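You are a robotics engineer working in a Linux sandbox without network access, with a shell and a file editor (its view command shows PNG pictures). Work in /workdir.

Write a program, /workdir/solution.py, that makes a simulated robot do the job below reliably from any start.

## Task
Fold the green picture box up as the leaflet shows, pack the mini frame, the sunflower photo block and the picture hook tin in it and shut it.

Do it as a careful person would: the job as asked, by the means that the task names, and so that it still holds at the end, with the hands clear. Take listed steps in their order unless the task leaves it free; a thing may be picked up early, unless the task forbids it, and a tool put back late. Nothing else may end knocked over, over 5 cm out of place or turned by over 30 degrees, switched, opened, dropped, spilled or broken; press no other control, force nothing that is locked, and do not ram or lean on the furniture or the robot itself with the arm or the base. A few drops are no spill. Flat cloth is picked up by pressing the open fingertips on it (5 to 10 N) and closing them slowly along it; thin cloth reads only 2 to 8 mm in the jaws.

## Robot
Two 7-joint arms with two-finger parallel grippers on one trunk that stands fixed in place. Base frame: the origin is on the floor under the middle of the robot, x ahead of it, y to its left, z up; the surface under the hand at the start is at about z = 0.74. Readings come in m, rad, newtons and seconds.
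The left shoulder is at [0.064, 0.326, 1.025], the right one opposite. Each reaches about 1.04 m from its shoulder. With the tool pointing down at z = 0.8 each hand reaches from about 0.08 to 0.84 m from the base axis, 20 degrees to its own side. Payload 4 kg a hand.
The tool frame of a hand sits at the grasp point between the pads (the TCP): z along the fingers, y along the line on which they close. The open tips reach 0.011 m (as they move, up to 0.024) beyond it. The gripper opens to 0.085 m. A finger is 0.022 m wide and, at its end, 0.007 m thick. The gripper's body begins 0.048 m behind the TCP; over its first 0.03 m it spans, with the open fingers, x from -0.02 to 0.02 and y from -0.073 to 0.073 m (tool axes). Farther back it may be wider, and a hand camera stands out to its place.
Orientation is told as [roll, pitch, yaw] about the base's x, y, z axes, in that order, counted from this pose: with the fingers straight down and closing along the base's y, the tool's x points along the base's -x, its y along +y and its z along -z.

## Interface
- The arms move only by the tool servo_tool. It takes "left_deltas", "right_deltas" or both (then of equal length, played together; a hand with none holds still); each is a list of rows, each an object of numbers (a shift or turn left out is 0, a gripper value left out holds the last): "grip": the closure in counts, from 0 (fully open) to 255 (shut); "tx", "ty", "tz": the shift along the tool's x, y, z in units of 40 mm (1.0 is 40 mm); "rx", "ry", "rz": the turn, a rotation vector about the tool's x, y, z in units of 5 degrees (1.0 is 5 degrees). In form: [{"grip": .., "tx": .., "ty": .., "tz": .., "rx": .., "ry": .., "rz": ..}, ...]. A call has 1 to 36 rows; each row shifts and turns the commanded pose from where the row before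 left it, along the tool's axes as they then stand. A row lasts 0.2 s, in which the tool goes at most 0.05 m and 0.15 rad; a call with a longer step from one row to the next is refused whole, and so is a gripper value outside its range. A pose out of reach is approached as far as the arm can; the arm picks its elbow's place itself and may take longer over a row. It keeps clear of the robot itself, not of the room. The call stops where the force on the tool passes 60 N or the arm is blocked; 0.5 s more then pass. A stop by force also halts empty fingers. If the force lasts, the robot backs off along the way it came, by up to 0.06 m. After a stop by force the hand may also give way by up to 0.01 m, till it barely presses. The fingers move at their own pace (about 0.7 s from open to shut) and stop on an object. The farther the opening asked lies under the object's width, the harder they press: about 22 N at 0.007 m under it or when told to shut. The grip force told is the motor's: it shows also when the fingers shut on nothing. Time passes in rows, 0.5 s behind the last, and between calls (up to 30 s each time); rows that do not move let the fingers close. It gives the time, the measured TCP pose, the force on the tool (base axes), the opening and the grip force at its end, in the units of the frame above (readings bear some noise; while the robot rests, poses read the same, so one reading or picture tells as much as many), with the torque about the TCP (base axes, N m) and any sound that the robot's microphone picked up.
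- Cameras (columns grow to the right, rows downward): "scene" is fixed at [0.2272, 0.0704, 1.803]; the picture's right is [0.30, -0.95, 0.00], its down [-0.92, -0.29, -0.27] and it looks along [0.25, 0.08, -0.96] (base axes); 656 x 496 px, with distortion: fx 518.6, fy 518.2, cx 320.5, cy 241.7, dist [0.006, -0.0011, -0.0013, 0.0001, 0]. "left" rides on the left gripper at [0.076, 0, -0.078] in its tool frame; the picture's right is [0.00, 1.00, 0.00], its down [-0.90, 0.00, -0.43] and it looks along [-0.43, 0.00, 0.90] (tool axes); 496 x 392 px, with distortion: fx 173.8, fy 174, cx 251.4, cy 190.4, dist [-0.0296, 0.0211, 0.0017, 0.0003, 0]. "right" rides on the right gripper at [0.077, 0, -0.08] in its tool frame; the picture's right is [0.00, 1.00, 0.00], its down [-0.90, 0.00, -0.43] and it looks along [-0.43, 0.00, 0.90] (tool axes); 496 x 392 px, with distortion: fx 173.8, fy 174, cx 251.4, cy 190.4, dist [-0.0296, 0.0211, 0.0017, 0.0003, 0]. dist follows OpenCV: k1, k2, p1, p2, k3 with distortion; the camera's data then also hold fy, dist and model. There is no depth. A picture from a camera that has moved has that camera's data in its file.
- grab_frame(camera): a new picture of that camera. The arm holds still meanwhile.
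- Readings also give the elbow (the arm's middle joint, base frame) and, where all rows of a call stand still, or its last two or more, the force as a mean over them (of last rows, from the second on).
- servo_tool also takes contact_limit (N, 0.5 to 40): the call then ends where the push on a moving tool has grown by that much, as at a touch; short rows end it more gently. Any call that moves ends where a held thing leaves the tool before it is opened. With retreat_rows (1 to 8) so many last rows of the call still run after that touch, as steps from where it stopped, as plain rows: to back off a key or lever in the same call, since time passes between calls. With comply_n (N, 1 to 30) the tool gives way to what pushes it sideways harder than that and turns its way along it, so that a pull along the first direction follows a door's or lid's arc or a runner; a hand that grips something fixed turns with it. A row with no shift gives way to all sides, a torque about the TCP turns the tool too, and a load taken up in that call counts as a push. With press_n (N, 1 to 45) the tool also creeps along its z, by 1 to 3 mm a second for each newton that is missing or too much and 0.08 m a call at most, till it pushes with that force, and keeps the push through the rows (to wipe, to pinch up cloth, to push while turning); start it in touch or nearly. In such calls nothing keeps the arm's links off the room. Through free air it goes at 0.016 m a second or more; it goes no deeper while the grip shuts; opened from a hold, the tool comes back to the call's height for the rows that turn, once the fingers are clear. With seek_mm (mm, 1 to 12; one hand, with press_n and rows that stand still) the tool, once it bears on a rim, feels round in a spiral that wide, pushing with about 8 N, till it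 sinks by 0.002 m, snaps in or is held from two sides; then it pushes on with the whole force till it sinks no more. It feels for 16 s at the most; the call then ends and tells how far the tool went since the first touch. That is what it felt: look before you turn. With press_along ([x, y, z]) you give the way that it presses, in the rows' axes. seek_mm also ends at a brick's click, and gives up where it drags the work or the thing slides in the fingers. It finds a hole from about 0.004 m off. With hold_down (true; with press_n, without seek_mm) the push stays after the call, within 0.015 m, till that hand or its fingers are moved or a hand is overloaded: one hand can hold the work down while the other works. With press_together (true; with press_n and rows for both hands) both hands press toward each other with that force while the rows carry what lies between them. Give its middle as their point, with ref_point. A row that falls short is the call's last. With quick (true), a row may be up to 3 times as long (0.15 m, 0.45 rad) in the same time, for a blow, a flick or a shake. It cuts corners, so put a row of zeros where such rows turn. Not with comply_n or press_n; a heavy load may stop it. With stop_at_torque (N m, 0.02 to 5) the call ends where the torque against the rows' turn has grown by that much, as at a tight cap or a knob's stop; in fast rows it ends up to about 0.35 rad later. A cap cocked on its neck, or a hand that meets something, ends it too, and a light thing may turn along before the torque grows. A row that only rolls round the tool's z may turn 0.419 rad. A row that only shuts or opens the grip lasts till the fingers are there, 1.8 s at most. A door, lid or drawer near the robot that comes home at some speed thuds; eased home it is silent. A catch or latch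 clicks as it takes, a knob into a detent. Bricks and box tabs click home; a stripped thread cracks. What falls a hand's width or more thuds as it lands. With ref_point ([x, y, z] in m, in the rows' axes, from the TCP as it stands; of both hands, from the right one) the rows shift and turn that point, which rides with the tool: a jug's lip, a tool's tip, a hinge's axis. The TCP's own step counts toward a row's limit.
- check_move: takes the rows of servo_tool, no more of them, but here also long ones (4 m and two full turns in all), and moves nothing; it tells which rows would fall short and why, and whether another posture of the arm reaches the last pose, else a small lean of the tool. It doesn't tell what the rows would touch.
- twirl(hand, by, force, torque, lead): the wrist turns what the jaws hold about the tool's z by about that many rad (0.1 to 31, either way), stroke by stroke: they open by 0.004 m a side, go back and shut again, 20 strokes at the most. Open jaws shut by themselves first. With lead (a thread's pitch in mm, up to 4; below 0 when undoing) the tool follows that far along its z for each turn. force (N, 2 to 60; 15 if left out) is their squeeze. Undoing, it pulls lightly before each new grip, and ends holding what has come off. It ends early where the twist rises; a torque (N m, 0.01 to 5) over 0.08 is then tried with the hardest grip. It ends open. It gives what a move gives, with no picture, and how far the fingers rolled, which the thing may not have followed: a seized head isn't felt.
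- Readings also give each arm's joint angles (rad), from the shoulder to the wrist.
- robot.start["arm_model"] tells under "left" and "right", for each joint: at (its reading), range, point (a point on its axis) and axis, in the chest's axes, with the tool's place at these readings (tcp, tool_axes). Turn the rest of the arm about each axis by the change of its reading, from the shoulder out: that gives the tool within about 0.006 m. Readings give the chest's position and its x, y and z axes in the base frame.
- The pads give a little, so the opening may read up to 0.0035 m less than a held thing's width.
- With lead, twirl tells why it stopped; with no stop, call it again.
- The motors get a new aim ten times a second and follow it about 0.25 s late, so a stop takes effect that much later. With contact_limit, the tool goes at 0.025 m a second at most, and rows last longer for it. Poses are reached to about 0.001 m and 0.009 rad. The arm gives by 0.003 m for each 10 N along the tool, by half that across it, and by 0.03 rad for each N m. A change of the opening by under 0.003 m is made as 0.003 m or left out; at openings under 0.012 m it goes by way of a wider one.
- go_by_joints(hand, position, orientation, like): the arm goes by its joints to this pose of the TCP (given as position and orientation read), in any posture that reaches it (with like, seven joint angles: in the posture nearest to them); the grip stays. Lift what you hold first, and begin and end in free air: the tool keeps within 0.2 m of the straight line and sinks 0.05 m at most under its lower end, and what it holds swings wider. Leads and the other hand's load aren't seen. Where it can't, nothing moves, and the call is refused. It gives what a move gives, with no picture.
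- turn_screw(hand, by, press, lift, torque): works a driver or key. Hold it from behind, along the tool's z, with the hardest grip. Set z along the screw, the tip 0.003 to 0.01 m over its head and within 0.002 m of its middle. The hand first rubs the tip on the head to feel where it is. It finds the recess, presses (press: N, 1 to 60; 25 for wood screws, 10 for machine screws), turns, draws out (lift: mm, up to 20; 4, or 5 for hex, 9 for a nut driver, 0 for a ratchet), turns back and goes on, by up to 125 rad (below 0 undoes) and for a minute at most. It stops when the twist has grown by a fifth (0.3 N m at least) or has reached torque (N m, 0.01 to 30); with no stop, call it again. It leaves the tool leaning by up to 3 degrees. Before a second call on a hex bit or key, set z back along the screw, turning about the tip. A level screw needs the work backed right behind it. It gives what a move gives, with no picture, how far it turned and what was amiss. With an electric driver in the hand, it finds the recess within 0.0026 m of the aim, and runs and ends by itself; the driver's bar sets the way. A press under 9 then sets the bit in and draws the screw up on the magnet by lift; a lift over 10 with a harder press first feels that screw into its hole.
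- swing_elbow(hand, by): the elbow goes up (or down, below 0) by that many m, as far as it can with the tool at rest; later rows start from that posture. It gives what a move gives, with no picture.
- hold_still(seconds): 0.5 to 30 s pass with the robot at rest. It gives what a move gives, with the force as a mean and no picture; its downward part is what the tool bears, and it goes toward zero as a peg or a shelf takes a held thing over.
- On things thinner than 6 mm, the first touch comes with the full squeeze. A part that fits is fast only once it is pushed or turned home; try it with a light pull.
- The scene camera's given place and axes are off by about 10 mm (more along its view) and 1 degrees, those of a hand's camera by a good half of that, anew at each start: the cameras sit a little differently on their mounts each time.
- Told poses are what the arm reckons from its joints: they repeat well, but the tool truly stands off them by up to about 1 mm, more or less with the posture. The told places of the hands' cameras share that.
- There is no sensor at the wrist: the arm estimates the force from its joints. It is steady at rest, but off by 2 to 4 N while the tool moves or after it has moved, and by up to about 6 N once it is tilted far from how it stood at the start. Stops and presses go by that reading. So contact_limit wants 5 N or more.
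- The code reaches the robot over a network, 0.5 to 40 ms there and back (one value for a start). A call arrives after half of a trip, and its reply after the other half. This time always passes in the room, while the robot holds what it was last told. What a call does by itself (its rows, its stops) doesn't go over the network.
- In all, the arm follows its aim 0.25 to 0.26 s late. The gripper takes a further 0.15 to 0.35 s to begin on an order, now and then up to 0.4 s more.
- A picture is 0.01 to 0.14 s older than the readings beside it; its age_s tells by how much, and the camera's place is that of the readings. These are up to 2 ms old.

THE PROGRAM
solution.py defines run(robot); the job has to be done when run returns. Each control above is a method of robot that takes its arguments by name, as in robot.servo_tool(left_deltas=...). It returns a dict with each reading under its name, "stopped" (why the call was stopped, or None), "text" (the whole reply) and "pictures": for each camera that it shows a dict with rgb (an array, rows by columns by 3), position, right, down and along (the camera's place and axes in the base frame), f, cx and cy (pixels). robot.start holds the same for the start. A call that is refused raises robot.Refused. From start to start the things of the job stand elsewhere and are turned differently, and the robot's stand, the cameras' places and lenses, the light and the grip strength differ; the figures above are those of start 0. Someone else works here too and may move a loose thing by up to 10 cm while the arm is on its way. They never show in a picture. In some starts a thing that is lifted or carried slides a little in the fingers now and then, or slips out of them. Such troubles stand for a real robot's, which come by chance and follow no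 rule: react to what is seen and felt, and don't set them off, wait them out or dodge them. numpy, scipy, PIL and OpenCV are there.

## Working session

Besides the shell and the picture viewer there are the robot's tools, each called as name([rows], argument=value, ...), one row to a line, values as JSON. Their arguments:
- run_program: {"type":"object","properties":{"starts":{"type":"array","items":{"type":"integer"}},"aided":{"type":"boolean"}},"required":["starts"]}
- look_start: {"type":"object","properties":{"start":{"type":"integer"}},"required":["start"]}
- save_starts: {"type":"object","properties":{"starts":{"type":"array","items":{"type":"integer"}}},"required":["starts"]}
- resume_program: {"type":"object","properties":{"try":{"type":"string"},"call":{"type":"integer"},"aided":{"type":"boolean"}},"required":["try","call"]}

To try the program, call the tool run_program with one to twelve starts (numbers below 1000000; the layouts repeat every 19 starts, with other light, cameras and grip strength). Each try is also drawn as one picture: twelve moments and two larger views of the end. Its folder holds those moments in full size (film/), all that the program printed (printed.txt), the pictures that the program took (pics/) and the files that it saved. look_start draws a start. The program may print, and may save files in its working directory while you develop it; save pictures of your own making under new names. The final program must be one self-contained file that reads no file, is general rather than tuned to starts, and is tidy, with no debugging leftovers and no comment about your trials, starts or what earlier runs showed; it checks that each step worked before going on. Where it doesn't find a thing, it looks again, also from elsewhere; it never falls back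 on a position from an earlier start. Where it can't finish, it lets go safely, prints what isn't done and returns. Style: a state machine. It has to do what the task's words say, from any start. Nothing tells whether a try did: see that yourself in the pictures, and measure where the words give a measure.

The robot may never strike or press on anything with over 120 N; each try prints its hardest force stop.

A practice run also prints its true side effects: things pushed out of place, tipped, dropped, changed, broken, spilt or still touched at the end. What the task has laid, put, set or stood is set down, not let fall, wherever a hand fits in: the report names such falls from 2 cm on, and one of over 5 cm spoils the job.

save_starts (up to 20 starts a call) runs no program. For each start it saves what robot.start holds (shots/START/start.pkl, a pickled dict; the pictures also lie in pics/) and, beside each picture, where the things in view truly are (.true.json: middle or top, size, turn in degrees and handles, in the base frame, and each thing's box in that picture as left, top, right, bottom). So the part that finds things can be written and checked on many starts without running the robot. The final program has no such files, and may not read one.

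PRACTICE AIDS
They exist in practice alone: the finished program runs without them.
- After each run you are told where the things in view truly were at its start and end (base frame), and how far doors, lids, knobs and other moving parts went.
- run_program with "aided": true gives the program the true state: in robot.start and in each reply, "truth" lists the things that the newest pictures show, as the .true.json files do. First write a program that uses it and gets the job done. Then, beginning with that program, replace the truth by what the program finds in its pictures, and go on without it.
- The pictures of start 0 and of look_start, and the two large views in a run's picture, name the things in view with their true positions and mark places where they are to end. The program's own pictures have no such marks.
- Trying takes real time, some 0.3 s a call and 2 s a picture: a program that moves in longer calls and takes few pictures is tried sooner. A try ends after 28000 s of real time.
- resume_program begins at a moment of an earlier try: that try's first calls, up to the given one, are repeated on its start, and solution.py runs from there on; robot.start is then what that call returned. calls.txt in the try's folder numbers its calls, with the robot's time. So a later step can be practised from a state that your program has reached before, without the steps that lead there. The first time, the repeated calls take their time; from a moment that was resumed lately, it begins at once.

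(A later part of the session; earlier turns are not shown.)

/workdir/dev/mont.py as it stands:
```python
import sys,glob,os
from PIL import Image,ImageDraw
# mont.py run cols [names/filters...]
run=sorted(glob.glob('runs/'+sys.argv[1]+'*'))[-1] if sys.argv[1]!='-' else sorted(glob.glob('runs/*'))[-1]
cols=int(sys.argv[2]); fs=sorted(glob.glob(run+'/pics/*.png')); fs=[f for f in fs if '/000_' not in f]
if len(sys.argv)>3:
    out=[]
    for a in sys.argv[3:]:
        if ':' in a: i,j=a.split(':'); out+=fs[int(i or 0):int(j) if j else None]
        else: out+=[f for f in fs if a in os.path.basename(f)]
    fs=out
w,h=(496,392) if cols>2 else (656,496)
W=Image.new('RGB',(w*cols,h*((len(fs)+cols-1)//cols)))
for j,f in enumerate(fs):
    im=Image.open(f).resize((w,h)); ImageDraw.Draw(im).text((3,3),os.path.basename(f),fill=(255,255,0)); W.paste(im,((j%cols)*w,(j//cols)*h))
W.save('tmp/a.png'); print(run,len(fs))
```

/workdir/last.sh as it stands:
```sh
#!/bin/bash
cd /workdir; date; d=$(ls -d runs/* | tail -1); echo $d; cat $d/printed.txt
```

run_program(starts=[0], aided=true)

```text
start 0: the program ran to its end; ended at 60 s after 22 calls; force stops 0; side effects: none; picture: runs/010_start0/film.png
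truly, at the start (base frame, m): green picture box middle [0.552, 0.218, 0.741], turned -10.0 degrees; mini frame middle [0.479, -0.131, 0.748], turned -62.0 degrees; green picture box inside top [0.553, 0.22, 0.743], turned -10.0 degrees; sunflower photo block middle [0.664, -0.159, 0.748], turned -14.0 degrees; picture hook tin middle [0.409, -0.04, 0.748], turned -66.0 degrees; green picture box left side middle [0.431, 0.24, 0.741], turned to 0.0 degrees (shut 90.0, open 0.0); green picture box left back ear middle [0.454, 0.366, 0.741], turned to 0.0 degrees (shut 90.0, open 0.0); green picture box back wall middle [0.575, 0.344, 0.741], turned to -0.0 degrees (shut 90.0, open 0.0); green picture box left front ear middle [0.408, 0.115, 0.741], turned to -0.0 degrees (shut 90.0, open 0.0); green picture box front wall middle [0.529, 0.092, 0.741], turned to -0.0 degrees (shut 90.0, open 0.0); green picture box wall top middle [0.524, 0.062, 0.741], turned to -0.0 degrees (shut 90.0, open 0.0); green picture box right side middle [0.673, 0.196, 0.741], turned to 0.0 degrees (shut 90.0, open 0.0); green picture box left lid wing middle [0.487, 0.489, 0.741], turned to 0.0 degrees (shut 90.0, open 0.0); green picture box inner wall middle [0.518, 0.033, 0.741], turned to 0.0 degrees (shut 90.0, open 0.0); green picture box right back ear middle [0.696, 0.321, 0.741], turned to 0.0 degrees (shut 90.0, open 0.0); green picture box lid middle [0.598, 0.465, 0.741], turned to 0.0 degrees (shut 90.0, open 0.0)
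truly, at the end (base frame, m): green picture box middle [0.535, 0.219, 0.741], turned -8.0 degrees; mini frame middle [0.479, -0.131, 0.748], turned -62.0 degrees; green picture box inside top [0.535, 0.22, 0.743], turned -8.0 degrees; sunflower photo block middle [0.664, -0.159, 0.748], turned -14.0 degrees; picture hook tin middle [0.409, -0.04, 0.748], turned -66.0 degrees; green picture box front wall middle [0.516, 0.092, 0.742], turned to 0.1 degrees (shut 90.0, open 0.0); green picture box right side middle [0.657, 0.201, 0.742], turned to 0.0 degrees (shut 90.0, open 0.0); green picture box wall top middle [0.512, 0.062, 0.742], turned to 0.0 degrees (shut 90.0, open 0.0); green picture box left side middle [0.413, 0.236, 0.742], turned to 0.1 degrees (shut 90.0, open 0.0); green picture box left front ear middle [0.395, 0.11, 0.742], turned to 0.1 degrees (shut 90.0, open 0.0); green picture box right back ear middle [0.675, 0.327, 0.742], turned to 0.1 degrees (shut 90.0, open 0.0); green picture box inner wall middle [0.508, 0.033, 0.742], turned to 0.0 degrees (shut 90.0, open 0.0); green picture box back wall middle [0.554, 0.345, 0.742], turned to 0.0 degrees (shut 90.0, open 0.0); green picture box right front ear middle [0.638, 0.075, 0.742], turned to 0.1 degrees (shut 90.0, open 0.0); green picture box left back ear middle [0.432, 0.363, 0.742], turned to 0.1 degrees (shut 90.0, open 0.0); green picture box leaflet middle [0.857, 0.22, 0.873], turned -99.0 degrees
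truly, parts that move: green picture box left side turns from 90 (shut) to 0 (open) degrees: 0 at the start, 0 to 0.1 on the way, 0.1 at the end; green picture box left back ear turns from 90 (shut) to 0 (open) degrees: 0 at the start, 0 to 0.1 on the way, 0.1 at the end; green picture box back wall turns from 90 (shut) to 0 (open) degrees: -0 at the start, -0 to -0 on the way, 0 at the end; green picture box left front ear turns from 90 (shut) to 0 (open) degrees: -0 at the start, -0 to 0.1 on the way, 0.1 at the end; green picture box front wall turns from 90 (shut) to 0 (open) degrees: -0 at the start, -0 to 0.1 on the way, 0.1 at the end; green picture box wall top turns from 90 (shut) to 0 (open) degrees: -0 at the start, -0 to -0 on the way, 0 at the end; green picture box right side turns from 90 (shut) to 0 (open) degrees: 0 at the start, 0 to 0.8 on the way, 0 at the end; green picture box left lid wing turns from 90 (shut) to 0 (open) degrees: 0 at the start, 0 to 0 on the way, 0 at the end
1 11s go_by_joints:264 box=0.552,0.218,0.741,-10,0  |l -96.3,127.2,239.7 F0,0,-1 g85.0
2 25s go_by_joints:264 box=0.552,0.218,0.741,-10,0  |r -22.7,-276.6,240.4 F-1,-0,-1 g85.0
3 28s experiment:391 box=0.552,0.218,0.741,-10,0  |r -0.1,10.1,84.8 F-3,-1,1 g85.0
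4 29s hold:286 box=0.552,0.218,0.741,-10,0  |r -0.2,9.5,17.5 F-2,0,0 g85.0
5 30s hold:287 box=0.552,0.218,0.741,-10,0  |r -0.3,9.8,7.8 F-3,0,-10 g85.4
6 32s slide:297 box=0.539,0.219,0.741,-9,0  |r -16.4,5.4,6.7 F-6,0,-9 g86.6
7 34s slide:298 box=0.537,0.219,0.742,-9,0  |r -18.7,7.6,26.5 F-2,-1,-0 g85.0
8 pic scene experiment:393 box=0.537,0.219,0.742,-9,0 
9 35s hold:286 box=0.537,0.219,0.742,-9,0  |r -15.4,-40.8,17.5 F-2,-1,0 g70.6
10 38s hold:287 box=0.537,0.219,0.741,-9,0  |r -16.0,-41.0,7.7 F-1,-8,-30 g74.1
11 40s fold_side:320 box=0.537,0.219,0.741,-9,0  |l 111.1,23.8,13.8 F2,0,-2 g85.0 |r -16.0,-41.1,7.7 F-1,-8,-31 g74.1
12 42s fold_side:321 box=0.536,0.219,0.741,-9,0  |l 106.2,23.7,1.2 F-14,0,-5 g85.4 |r -16.2,-41.4,7.6 F2,-6,-31 g74.1
13 44s fold_side:322 box=0.535,0.219,0.741,-8,0  |l 101.6,23.5,5.9 F-3,1,-5 g85.0 |r -16.2,-41.8,7.7 F3,-5,-31 g74.5
14 46s fold_side:323 box=0.535,0.219,0.741,-8,0  |l 96.5,22.8,11.0 F-0,-0,0 g85.0 |r -16.3,-41.8,7.7 F3,-5,-30 g74.5
15 48s fold_side:324 box=0.535,0.219,0.741,-8,0  |l 88.0,22.9,24.6 F0,-0,0 g85.0 |r -16.2,-41.8,7.7 F3,-4,-30 g74.5
16 51s fold_side:325 box=0.535,0.219,0.741,-8,0  |l 52.6,22.9,37.5 F0,1,-1 g85.0 |r -16.2,-41.9,7.6 F3,-4,-31 g74.5
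17 53s fold_side:326 box=0.535,0.219,0.741,-8,0  |l 32.0,24.3,35.2 F2,1,-1 g85.0 |r -16.2,-41.9,7.6 F2,-5,-31 g74.5
18 54s fold_side:327 box=0.535,0.219,0.741,-8,0  |l 75.8,23.2,40.7 F1,-1,1 g85.0 |r -16.2,-41.9,7.7 F3,-4,-31 g74.5
19 56s fold_side:328 box=0.535,0.219,0.741,-8,0  |l 29.3,24.7,32.9 F-1,-1,-1 g85.0 |r -16.1,-41.9,7.6 F3,-4,-31 g74.5
20 58s fold_side:329 box=0.535,0.219,0.741,-8,0  |l 75.4,23.5,41.8 F2,-1,-1 g85.0 |r -16.1,-42.0,7.6 F3,-4,-31 g74.5
21 58s fold_side:330 box=0.535,0.219,0.741,-8,0  |l 75.3,23.2,77.1 F2,0,0 g85.0 |r -16.1,-42.0,7.6 F3,-4,-31 g74.5
22 60s experiment:395 box=0.535,0.219,0.741,-8,0  |r -13.8,-41.6,19.9 F-2,-1,0 g80.3
   >> stopped in row 6 (right hand): the held thing left the tool; the commanded pose is now the measured one  [0.538, 0.97, -0.258, 1.443, -0.387, 0.382, -2.04]
FAILED stopped in row 6 (right hand): the held thing left the tool; the commanded pose is now the measured one
```

```bash
cd /workdir && ./last.sh | head -16; python3 dev/mont.py - 3 1:
```

```text
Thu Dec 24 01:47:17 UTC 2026
runs/010_start0
1 11s go_by_joints:264 box=0.552,0.218,0.741,-10,0  |l -96.3,127.2,239.7 F0,0,-1 g85.0
2 25s go_by_joints:264 box=0.552,0.218,0.741,-10,0  |r -22.7,-276.6,240.4 F-1,-0,-1 g85.0
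3 28s experiment:391 box=0.552,0.218,0.741,-10,0  |r -0.1,10.1,84.8 F-3,-1,1 g85.0
4 29s hold:286 box=0.552,0.218,0.741,-10,0  |r -0.2,9.5,17.5 F-2,0,0 g85.0
5 30s hold:287 box=0.552,0.218,0.741,-10,0  |r -0.3,9.8,7.8 F-3,0,-10 g85.4
6 32s slide:297 box=0.539,0.219,0.741,-9,0  |r -16.4,5.4,6.7 F-6,0,-9 g86.6
7 34s slide:298 box=0.537,0.219,0.742,-9,0  |r -18.7,7.6,26.5 F-2,-1,-0 g85.0
8 pic scene experiment:393 box=0.537,0.219,0.742,-9,0 
9 35s hold:286 box=0.537,0.219,0.742,-9,0  |r -15.4,-40.8,17.5 F-2,-1,0 g70.6
10 38s hold:287 box=0.537,0.219,0.741,-9,0  |r -16.0,-41.0,7.7 F-1,-8,-30 g74.1
11 40s fold_side:320 box=0.537,0.219,0.741,-9,0  |l 111.1,23.8,13.8 F2,0,-2 g85.0 |r -16.0,-41.1,7.7 F-1,-8,-31 g74.1
12 42s fold_side:321 box=0.536,0.219,0.741,-9,0  |l 106.2,23.7,1.2 F-14,0,-5 g85.4 |r -16.2,-41.4,7.6 F2,-6,-31 g74.1
13 44s fold_side:322 box=0.535,0.219,0.741,-8,0  |l 101.6,23.5,5.9 F-3,1,-5 g85.0 |r -16.2,-41.8,7.7 F3,-5,-31 g74.5
14 46s fold_side:323 box=0.535,0.219,0.741,-8,0  |l 96.5,22.8,11.0 F-0,-0,0 g85.0 |r -16.3,-41.8,7.7 F3,-5,-30 g74.5Traceback (most recent call last):
    fh = fp.fileno()
         ^^^^^^^^^
AttributeError: '_idat' object has no attribute 'fileno'

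During handling of the above exception, another exception occurred:

Traceback (most recent call last):
  File "/workdir/dev/mont.py", line 16, in <module>
    W.save('tmp/a.png'); print(run,len(fs))
    ~~~~~~^^^^^^^^^^^^^
ValueError: cannot write empty image
```

View /workdir/tmp/a.png

```bash
cd /workdir && ls -la . src dev tmp runs && cat src/10_base.py
```

```text
.:
total 68
drwxr-xr-x 10 agent agent  4096 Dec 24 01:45 .
drwxr-xr-x 22 root  root   4096 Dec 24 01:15 ..
drwxr-xr-x  2 agent agent  4096 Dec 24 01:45 __pycache__
drwxr-xr-x  2 agent agent  4096 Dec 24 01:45 dev
-rwxr-xr-x  1 agent agent    88 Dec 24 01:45 last.sh
-rwxr-xr-x  1 agent agent   117 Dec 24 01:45 mk.sh
drwxr-xr-x  2 agent agent  4096 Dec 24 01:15 pics
drwxr-xr-x 11 agent agent  4096 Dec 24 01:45 runs
drwxr-xr-x 21 agent agent  4096 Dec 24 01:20 shots
-rw-r--r--  1 agent agent 17376 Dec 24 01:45 solution.py
drwxr-xr-x  2 agent agent  4096 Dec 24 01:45 src
drwxr-xr-x  3 agent agent  4096 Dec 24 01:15 start0
drwxr-xr-x  2 agent agent  4096 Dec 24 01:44 tmp

dev:
total 40
drwxr-xr-x  2 agent agent 4096 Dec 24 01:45 .
drwxr-xr-x 10 agent agent 4096 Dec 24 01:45 ..
-rw-r--r--  1 agent agent 1312 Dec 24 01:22 e1.py
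-rw-r--r--  1 agent agent 1392 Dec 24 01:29 e2.py
-rw-r--r--  1 agent agent 1619 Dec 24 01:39 e3.py
-rw-r--r--  1 agent agent 8616 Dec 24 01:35 lib.py
-rw-r--r--  1 agent agent  816 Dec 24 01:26 mont.py
-rw-r--r--  1 agent agent  625 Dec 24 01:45 x.py

runs:
total 44
drwxr-xr-x 11 agent agent 4096 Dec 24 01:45 .
drwxr-xr-x 10 agent agent 4096 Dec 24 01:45 ..
drwxr-xr-x  4 agent agent 4096 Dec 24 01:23 002_start0
drwxr-xr-x  4 agent agent 4096 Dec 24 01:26 003_start0
drwxr-xr-x  4 agent agent 4096 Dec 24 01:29 004_start0
drwxr-xr-x  4 agent agent 4096 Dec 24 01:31 005_start0
drwxr-xr-x  4 agent agent 4096 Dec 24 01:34 006_start0
drwxr-xr-x  4 agent agent 4096 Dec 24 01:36 007_start0
drwxr-xr-x  4 agent agent 4096 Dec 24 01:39 008_start0
drwxr-xr-x  4 agent agent 4096 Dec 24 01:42 009_start0
drwxr-xr-x  4 agent agent 4096 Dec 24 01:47 010_start0

src:
total 28
drwxr-xr-x  2 agent agent  4096 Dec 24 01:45 .
drwxr-xr-x 10 agent agent  4096 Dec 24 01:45 ..
-rw-r--r--  1 agent agent 10660 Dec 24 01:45 10_base.py
-rw-r--r--  1 agent agent  2900 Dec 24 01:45 50_job.py
-rw-r--r--  1 agent agent  3191 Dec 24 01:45 90_dev.py

tmp:
total 11648
drwxr-xr-x  2 agent agent    4096 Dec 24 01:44 .
drwxr-xr-x 10 agent agent    4096 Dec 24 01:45 ..
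-rw-r--r--  1 agent agent      33 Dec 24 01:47 a.png
-rw-r--r--  1 agent agent     997 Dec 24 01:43 fitc.py
-rw-r--r--  1 agent agent     804 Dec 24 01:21 geo.py
-rw-r--r--  1 agent agent    1242 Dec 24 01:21 geo2.py
-rw-r--r--  1 agent agent     417 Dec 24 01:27 k.py
-rw-r--r--  1 agent agent 1076879 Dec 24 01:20 leaf.png
-rw-r--r--  1 agent agent    1261 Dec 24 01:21 poses.pkl
-rw-r--r--  1 agent agent 1655395 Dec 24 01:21 rect.png
-rw-r--r--  1 agent agent     979 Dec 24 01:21 rect.py
-rw-r--r--  1 agent agent 2816115 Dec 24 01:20 sc0.png
-rw-r--r--  1 agent agent 2882105 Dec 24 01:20 sc12.png
-rw-r--r--  1 agent agent  542205 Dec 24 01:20 sc18.png
-rw-r--r--  1 agent agent 2900528 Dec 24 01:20 sc6.png
-rw-r--r--  1 agent agent     928 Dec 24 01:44 top.py
"""Fold the green picture box, pack the three things in it and shut it."""
from collections import namedtuple

import cv2
import numpy as np
from scipy.optimize import least_squares
from scipy.spatial.transform import Rotation

LEFT, RIGHT = "left", "right"
HANDS = (LEFT, RIGHT)

# The box's frame lies on the table under the middle of its floor: x runs from the near side
# to the far side, y from the front wall to the back wall. Lengths in m, angles in degrees.
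CARD = 0.003
SIDE_X = 0.0965
WALL_Y = 0.1015
EAR_Y = 0.0982
WALL = 0.053
EAR = 0.0585
WALL_TOP = 0.007
INNER_WALL = 0.052
LID = 0.193
WING_X = 0.092
WING = 0.044
FLAP = 0.045

OPEN = 0.085
FINGER = 0.007
HALF_FINGER_WIDTH = 0.011
TOOL_DOWN = np.diag([-1.0, 1.0, -1.0])
JOINT_STIFFNESS = np.array([570.0, 500.0, 1500.0, 3000.0, 420.0, 260.0, 40.0])


# ---------------------------------------------------------------- geometry

def vec(*values):
    return np.array(values, float)


def sin(angle):
    return np.sin(np.radians(angle))


def cos(angle):
    return np.cos(np.radians(angle))


def rot_x(a):
    return np.array([[1, 0, 0], [0, cos(a), -sin(a)], [0, sin(a), cos(a)]])


def rot_y(a):
    return np.array([[cos(a), 0, sin(a)], [0, 1, 0], [-sin(a), 0, cos(a)]])


def rot_z(a):
    return np.array([[cos(a), -sin(a), 0], [sin(a), cos(a), 0], [0, 0, 1]])


def ramp(value, start, end):
    """0 before start, 1 behind end, linear between."""
    return float(np.clip((value - start) / (end - start), 0, 1))


def down(azimuth):
    """Tool axes with the fingers straight down and the hand camera toward that azimuth."""
    return rot_z(azimuth - 180) @ TOOL_DOWN


def tip_reach(gap):
    """How far the fingertips stand beyond the TCP at this opening."""
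    return np.sqrt(0.0575 ** 2 - (min(max(gap, 0), OPEN) / 2 - 0.0057) ** 2) - 0.033


# A TCP pose in the base frame, with the opening and the force that the tips are to exert.
Aim = namedtuple("Aim", "position axes gap force")


class Frame:
    """A level frame on the table."""

    def __init__(self, x, y, z, yaw):
        self.origin = vec(x, y, z)
        self.yaw = yaw
        self.axes = rot_z(yaw)

    def to_base(self, points):
        return self.origin + np.asarray(points, float) @ self.axes.T

    def to_local(self, points):
        return (np.asarray(points, float) - self.origin) @ self.axes

    def aim(self, point, axes, gap=0.0, spot=(0, 0, 0), force=(0, 0, 0)):
        """The aim that puts a spot of the hand (tool axes, from between the tips) at the point."""
        axes = self.axes @ axes
        position = self.to_base(point) - axes @ (vec(*spot) + vec(0, 0, tip_reach(gap)))
        return Aim(position, axes, gap, self.axes @ vec(*force))


class StepFailed(Exception):
    """A step did not come out as it should."""


# ---------------------------------------------------------------- arms

class ArmModel:
    """Kinematics of one arm, and how it gives under a load."""

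    def __init__(self, model, chest):
        self.zero = np.array(model["at"])
        self.low, self.high = np.array(model["range"]).T
        self.points = np.array(model["point"]) + chest
        axes = np.array(model["axis"])
        self.joint_axes = axes / np.linalg.norm(axes, axis=1, keepdims=True)
        self.tcp = np.array(model["tcp"]) + chest
        self.tool_axes = np.array(model["tool_axes"]).T

    def forward(self, joints):
        """The TCP's position, its axes and its Jacobian."""
        turn, shift = np.eye(3), np.zeros(3)
        points, axes = [], []
        steps = Rotation.from_rotvec(self.joint_axes * (joints - self.zero)[:, None]).as_matrix()
        for axis, point, step in zip(self.joint_axes, self.points, steps):
            points.append(turn @ point + shift)
            axes.append(turn @ axis)
            shift = shift + turn @ (point - step @ point)
            turn = turn @ step
        tcp = turn @ self.tcp + shift
        jacobian = np.vstack([np.cross(axes, tcp - np.array(points)).T, np.array(axes).T])
        return tcp, turn @ self.tool_axes, jacobian

    def posture(self, aim):
        """Joint angles that reach the aim with the elbow up."""
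        reach = aim.position - self.points[0]
        heading = np.arctan2(reach[1], reach[0]) * self.joint_axes[0][2]
        weights = vec(1, 1, 1, 0.3, 0.3, 0.3)
        found = []
        for wrist in (-2.0, 0.0, 2.0):
            joints = vec(heading, 0.5, 0, 1.6, 0, 1.0, wrist)
            for _ in range(40):
                tcp, axes, jacobian = self.forward(joints)
                turn = Rotation.from_matrix(aim.axes @ axes.T).as_rotvec()
                error = weights * np.r_[aim.position - tcp, turn]
                jacobian = weights[:, None] * jacobian
                jacobian[:, 2] = 0
                step = jacobian.T @ np.linalg.solve(jacobian @ jacobian.T + 1e-4 * np.eye(6), error)
                joints = np.clip(joints + step / max(1, np.abs(step).max() / 0.4), self.low, self.high)
            found.append((np.linalg.norm(error), tuple(joints)))
        return np.array(min(found)[1])

    def compliance(self, joints):
        """The fingertips' shift for each newton on them (a 3 by 3 matrix)."""
        _, axes, jacobian = self.forward(joints)
        at_tips = jacobian[:3] + np.cross(jacobian[3:].T, axes[:, 2] * 0.018).T
        return at_tips / JOINT_STIFFNESS @ at_tips.T


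class Arms:
    """Moves the two hands through aims and keeps the newest readings."""

    def __init__(self, robot):
        self.robot = robot
        self.reading = robot.start
        chest = np.array(robot.start["chest position"])
        self.models = {hand: ArmModel(robot.start["arm_model"][hand], chest) for hand in HANDS}
        self.aims, self.commanded = {}, {}
        for hand in HANDS:
            self.resync(hand, self.gap(hand))

    def pose(self, hand):
        axes = Rotation.from_euler("xyz", self.reading[hand + "_orientation"]).as_matrix()
        return np.array(self.reading[hand + "_position"]), axes @ TOOL_DOWN

    def gap(self, hand):
        return self.reading[hand + "_finger_gap"]

    def joints(self, hand):
        return np.array(self.reading[hand + "_joint angles"])

    def spot(self, hand, spot=(0, 0, 0)):
        """Where a spot of the hand (tool axes, from between the tips) is."""
        position, axes = self.pose(hand)
        return position + axes @ (vec(*spot) + vec(0, 0, tip_reach(self.gap(hand))))

    def push(self, hand):
        """The force that the hand exerts."""
        return -np.array(self.reading[hand + "_force"])

    def resync(self, hand, gap=None):
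        """Takes the measured pose as the commanded one, as after a stop."""
        self.commanded[hand] = self.pose(hand)
        gap = self.aims[hand].gap if gap is None else gap
        self.aims[hand] = Aim(*self.commanded[hand], gap, np.zeros(3))

    def call(self, tool, **arguments):
        self.reading = getattr(self.robot, tool)(**arguments)
        return self.reading

    def picture(self, camera):
        return self.robot.grab_frame(camera=camera)["pictures"][camera]

    def _fill_in(self, hand, way, step, turn):
        """The way, cut into aims that lie one row apart."""
        aims, start = [], self.aims[hand]
        for end in way:
            twist = Rotation.from_matrix(start.axes.T @ end.axes).as_rotvec()
            rows = int(np.ceil(max(np.linalg.norm(end.position - start.position) / step,
                                   np.linalg.norm(twist) / np.radians(turn),
                                   np.linalg.norm(end.force - start.force) / 8.0, 0.5)))
            for part in np.arange(1, rows + 1) / rows:
                aims.append(Aim(start.position + part * (end.position - start.position),
                                start.axes @ Rotation.from_rotvec(part * twist).as_matrix(),
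                                end.gap, start.force + part * (end.force - start.force)))
            start = end
        return aims

    def _rows(self, hand, aims):
        give = self.models[hand].compliance(self.joints(hand))
        position, axes = self.commanded[hand]
        rows = []
        for aim in aims:
            goal = aim.position + give @ aim.force
            shift = axes.T @ (goal - position) / 0.04
            turn = Rotation.from_matrix(axes.T @ aim.axes).as_rotvec(degrees=True) / 5
            grip = np.clip(255 * (1 - aim.gap / OPEN), 0, 255)
            values = map(float, (*shift, *turn, grip))
            rows.append(dict(zip(("tx", "ty", "tz", "rx", "ry", "rz", "grip"), values)))
            position, axes = goal, aim.axes
        return rows, (position, axes)

    def move(self, ways, step=0.035, turn=7.5, **options):
        """Plays each hand's way of aims. Tells whether a contact_limit ended it early."""
        paths = {hand: self._fill_in(hand, way, step, turn) for hand, way in ways.items()}
        length = max(map(len, paths.values()))
        for first in range(0, length, 36):
            arguments, ends = dict(options), {}
            for hand, path in paths.items():
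                aims = (path + path[-1:] * (length - len(path)))[first:first + 36]
                arguments[hand + "_deltas"], commanded = self._rows(hand, aims)
                ends[hand] = aims[-1], commanded
            reply = self.call("servo_tool", **arguments)
            short = [hand for hand in paths if hand + " hand out of reach" in reply["text"]]
            for hand in paths:
                self.aims[hand], self.commanded[hand] = ends[hand]
                if reply["stopped"] or hand in short:
                    self.resync(hand)
            if reply["stopped"] and "contact_limit" in options:
                return True
            if reply["stopped"] or short:
                raise StepFailed(reply["stopped"] or f"the {short[0]} hand does not reach")
        return False

    def go(self, hand, *way, **options):
        return self.move({hand: way}, **options)

    def rise(self, hand, by, **options):
        aim = self.aims[hand]
        self.go(hand, aim._replace(force=np.zeros(3)),
                aim._replace(position=aim.position + vec(0, 0, by), force=np.zeros(3)), **options)

    def go_by_joints(self, hand, aim):
        """Goes to the aim and ends with the elbow up."""
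        orientation = Rotation.from_matrix(aim.axes @ TOOL_DOWN.T).as_euler("xyz")
        reply = self.call("go_by_joints", hand=hand, position=aim.position.tolist(),
                          orientation=orientation.tolist(),
                          like=self.models[hand].posture(aim).tolist())
        self.resync(hand)
        if reply["stopped"]:
            raise StepFailed(reply["stopped"])
```

```bash
cd /workdir && cat src/50_job.py src/90_dev.py dev/x.py mk.sh last.sh dev/mont.py tmp/rect.py
```

```text
class Job:
    def __init__(self, robot):
        self.arms = Arms(robot)
        self.box = None

    def local(self, hand, spot=(0, 0, 0)):
        return self.box.to_local(self.arms.spot(hand, spot))

    def press_aim(self, hand, x, y, z, force, gap=0.07, box=None, lean=30):
        side = 1 if hand == LEFT else -1
        return (box or self.box).aim((x, y, z), rot_x(-side * lean) @ down(90 * side), gap,
                                     (HALF_FINGER_WIDTH, 0, 0), force)

    def hold(self, hand, x, y, force, **shape):
        self.arms.go(hand, self.press_aim(hand, x, y, 0.012, (0, 0, 0), **shape))
        self.arms.go(hand, self.press_aim(hand, x, y, CARD, (0, 0, 0), **shape),
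                     self.press_aim(hand, x, y, CARD - 0.001, force, **shape), step=0.005)

    def slide(self, hand, x, y, goal):
        self.hold(hand, x, y, (0, 0, -9), gap=OPEN)
        box = self.box
        way = []
        for part in np.linspace(0, 1, 9)[1:]:
            frame = Frame(*(box.origin + part * (goal.origin - box.origin)), box.yaw + part * (goal.yaw - box.yaw))
            way.append(self.press_aim(hand, x, y, CARD - 0.001, (0, 0, -9), OPEN, frame))
        self.arms.go(hand, *way, step=0.008, turn=2)
        self.arms.rise(hand, 0.02)

    def fold_side(self, side):
        arms, box = self.arms, self.box
        y = 0.025
        pad = (0, side * OPEN / 2, 0)
        upright = rot_y(2.2 * side) @ down(90)
        radius = WALL - 0.0018

        def at(out, z, force=(0, 0), roll=0):
            return box.aim((side * (SIDE_X + out), y, z), rot_x(-roll) @ upright, OPEN, pad,
                           (side * force[0], 0, force[1]))

        def lifting(angle):
            inward, onward = 12 * (1 - ramp(angle, 35, 70)), 4.5 * ramp(angle, -3, 14)
            force = (-inward * cos(angle) - onward * sin(angle), -inward * sin(angle) + onward * cos(angle))
            roll = ramp(angle, 3, 10) - ramp(angle, 45, 80)
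            return at(radius * cos(angle), min(0.94 * radius * sin(angle), 0.037), force, 28 * roll)

        def bending(angle):
            return at(0.04 * cos(angle) + 0.001 * sin(angle), 0.04 * sin(angle) + 0.002, (-6 * sin(angle), 6 * cos(angle)))

        arms.go(LEFT, at(WALL + 0.005, 0.07), at(WALL + 0.005, 0.012))
        arms.go(LEFT, at(WALL + 0.005, -0.0005), at(WALL + 0.005, -0.0005, (0, -3)), at(radius, -0.0005, (-13, -3)), step=0.004)
        arms.go(LEFT, *map(lifting, (0, 1, 2, 3, 4, 5, 6)))
        arms.go(LEFT, *map(lifting, (7, 8, 9, 10, 12, 14, 16)))
        arms.go(LEFT, *map(lifting, (18, 20, 22, 25, 28, 32, 36)))
        arms.go(LEFT, *map(lifting, range(42, 91, 6)))
        arms.go(LEFT, *map(bending, range(95, 121, 5)))
        arms.go(LEFT, at(0.02, 0.04), step=0.01)
        arms.go(LEFT, *map(bending, range(95, 126, 5)))
        arms.go(LEFT, at(0.02, 0.04), step=0.01)
        arms.go(LEFT, at(0.02, 0.075))

# ======================= development harness
import pickle, time
np.set_printoptions(precision=4, suppress=True, linewidth=200)
SH = {'left side':'Ls','right side':'Rs','left front ear':'LF','right front ear':'RF','left back ear':'LB','right back ear':'RB','front wall':'fw','wall top':'wt','inner wall':'iw','back wall':'bw','lid':'lid','left lid wing':'Lw','right lid wing':'Rw','lid flap':'fl'}
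TRUTH = {}; NOW = {}; LOG = []; PICS = []
def note(rep):
    NOW.clear()
    for t in rep.get('truth', []) or []:
        n = t['name'].replace('green picture box', 'box').replace('box ', ''); TRUTH[n] = NOW[n] = t
def truebox():
    b = TRUTH['box']; c = np.array(b['centre']); ys = []
    for n, a in (('left side',180),('right side',0),('front wall',-90),('back wall',90)):
        if n in NOW:
            d = np.array(NOW[n]['pivot'])-c; ys.append((np.degrees(np.arctan2(d[1], d[0]))-a-b['yaw']+180) % 360-180)
    return Frame(c[0], c[1], 0.74, b['yaw']+np.clip(np.mean(ys+[0]),-.5,.5))
def tstate():
    o = ''
    if 'box' in NOW: b = NOW['box']; o += f"box={b['centre'][0]:.3f},{b['centre'][1]:.3f},{b['centre'][2]:.3f},{b['yaw']:.0f},{b['tilt']} "
    return o + ' '.join(f"{k}={NOW[n]['now']:.0f}" for n, k in SH.items() if n in NOW and abs(NOW[n]['now'])>0.9)
import sys
_call = Arms.call; _pic = Arms.picture; NCALL = [0]
def where():
    f = sys._getframe(2); names = []
    while f:
        if f.f_code.co_name not in ('move','go','rise','call','run','picture') and f.f_globals is globals(): names.append(f'{f.f_code.co_name}:{f.f_lineno}')
        f = f.f_back
    return names[0] if names else ''
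def call(self, tool, **a):
    rep = _call(self, tool, **a); note(rep); NCALL[0] += 1
    o = f"{NCALL[0]} {rep['t']:.0f}s {where()} " + tstate()
    for h in HANDS:
        if h+'_deltas' in a or a.get('hand') == h or np.linalg.norm(rep[h+'_force']) > 5:
            B = truebox() if 'box' in TRUTH else (JOB[0].box if JOB and JOB[0].box else Frame(0,0,.74,0))
            p = B.to_local(self.spot(h))*1000; F = B.axes.T @ self.push(h)
            o += f" |{h[0]} {p[0]:.1f},{p[1]:.1f},{p[2]:.1f} F{F[0]:.0f},{F[1]:.0f},{F[2]:.0f} g{self.gap(h)*1000:.1f}"
    print(o)
    for l in rep['text'].split('\n'):
        if not l.startswith(('t:', 'left_', 'right_', 'chest', 'left joints', 'right joints', 'truth')): print('   >>', l[:230], rep['left_joint angles'] if 'left hand' in l else '', rep['right_joint angles'] if 'right hand' in l else '')
    LOG.append((NCALL[0], {k: v for k, v in rep.items() if k != 'pictures'}, dict(self.commanded), a))
    return rep
def picture(self, cam):
    rep = self.robot.grab_frame(camera=cam); note(rep); NCALL[0] += 1
    print(f"{NCALL[0]} pic {cam} {where()} " + tstate())
    PICS.append((NCALL[0], cam, where(), rep['pictures'][cam], dict(NOW), {k: v for k, v in self.reading.items() if k not in ('pictures','text')}))
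    return rep['pictures'][cam]
Arms.call = call; Arms.picture = picture
JOB = []
def dump():
    pickle.dump(LOG, open('log.pkl', 'wb')); pickle.dump(PICS, open('pics.pkl', 'wb'))
def run(robot):
    note(robot.start)
    try: experiment(robot)
    except StepFailed as e: print('FAILED', e)
    finally: dump()
def experiment(robot):
    j = Job(robot); JOB.append(j); a = j.arms; j.box = truebox()
    W = Frame(0,0,0.74,0)
    a.go_by_joints(LEFT, W.aim((0.48,0.36,0.24), down(90), OPEN))
    a.go_by_joints(RIGHT, W.aim((0.48,-0.05,0.24), down(-90), OPEN))
    a.go(RIGHT, j.press_aim(RIGHT,0,0,0.08,(0,0,0),OPEN))
    j.slide(RIGHT, 0, 0, Frame(0.52,0.22,0.74,0))
    a.picture('scene'); j.box = truebox()
    j.hold(RIGHT, -0.015, -0.05, (5,0,-32)); j.fold_side(1)
    a.rise(RIGHT, 0.01); j.box = truebox()
    j.hold(RIGHT, 0.015, -0.05, (-5,0,-32)); j.fold_side(-1)
    a.picture('scene'); a.picture('left'); a.picture('right')
#!/bin/bash
cd /workdir; cat src/[0-8]*.py src/90_dev.py "$@" > solution.py; python3 -m py_compile solution.py; date
#!/bin/bash
cd /workdir; date; d=$(ls -d runs/* | tail -1); echo $d; cat $d/printed.txt
import sys,glob,os
from PIL import Image,ImageDraw
# mont.py run cols [names/filters...]
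run=sorted(glob.glob('runs/'+sys.argv[1]+'*'))[-1] if sys.argv[1]!='-' else sorted(glob.glob('runs/*'))[-1]
cols=int(sys.argv[2]); fs=sorted(glob.glob(run+'/pics/*.png')); fs=[f for f in fs if '/000_' not in f]
if len(sys.argv)>3:
    out=[]
    for a in sys.argv[3:]:
        if ':' in a: i,j=a.split(':'); out+=fs[int(i or 0):int(j) if j else None]
        else: out+=[f for f in fs if a in os.path.basename(f)]
    fs=out
w,h=(496,392) if cols>2 else (656,496)
W=Image.new('RGB',(w*cols,h*((len(fs)+cols-1)//cols)))
for j,f in enumerate(fs):
    im=Image.open(f).resize((w,h)); ImageDraw.Draw(im).text((3,3),os.path.basename(f),fill=(255,255,0)); W.paste(im,((j%cols)*w,(j//cols)*h))
W.save('tmp/a.png'); print(run,len(fs))
import numpy as np,cv2,pickle
def project(p,P):
    d=P-p['position']; z=d@p['along']; x=(d@p['right'])/z; y=(d@p['down'])/z
    k1,k2,p1,p2,k3=p['dist']; r2=x*x+y*y; g=1+k1*r2+k2*r2*r2+k3*r2**3
    xd=x*g+2*p1*x*y+p2*(r2+2*x*x); yd=y*g+p1*(r2+2*y*y)+2*p2*x*y
    return np.stack([p['f']*xd+p['cx'],p['fy']*yd+p['cy']],-1)
if __name__=='__main__':
    poses=pickle.load(open('tmp/poses.pkl','rb'))
    rows=[]
    for s,cam in [(3,'scene'),(11,'scene'),(9,'scene'),(7,'left')]:
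        d=pickle.load(open(f'shots/{s}/start.pkl','rb')); x,y,yaw=poses[s]
        V,U=np.meshgrid(np.arange(0.43,-0.25,-0.0007),np.arange(0.18,-0.18,-0.0007))
        P=np.stack([x+U*np.cos(yaw)-V*np.sin(yaw),y+U*np.sin(yaw)+V*np.cos(yaw),0*U+0.743],-1)
        q=project(d['pictures'][cam],P).astype(np.float32)
        rows.append(cv2.remap(d['pictures'][cam]['rgb'],q[...,0],q[...,1],cv2.INTER_CUBIC))
    cv2.imwrite('tmp/rect.png',np.vstack([np.hstack(rows[:2]),np.hstack(rows[2:])])[...,::-1])
```

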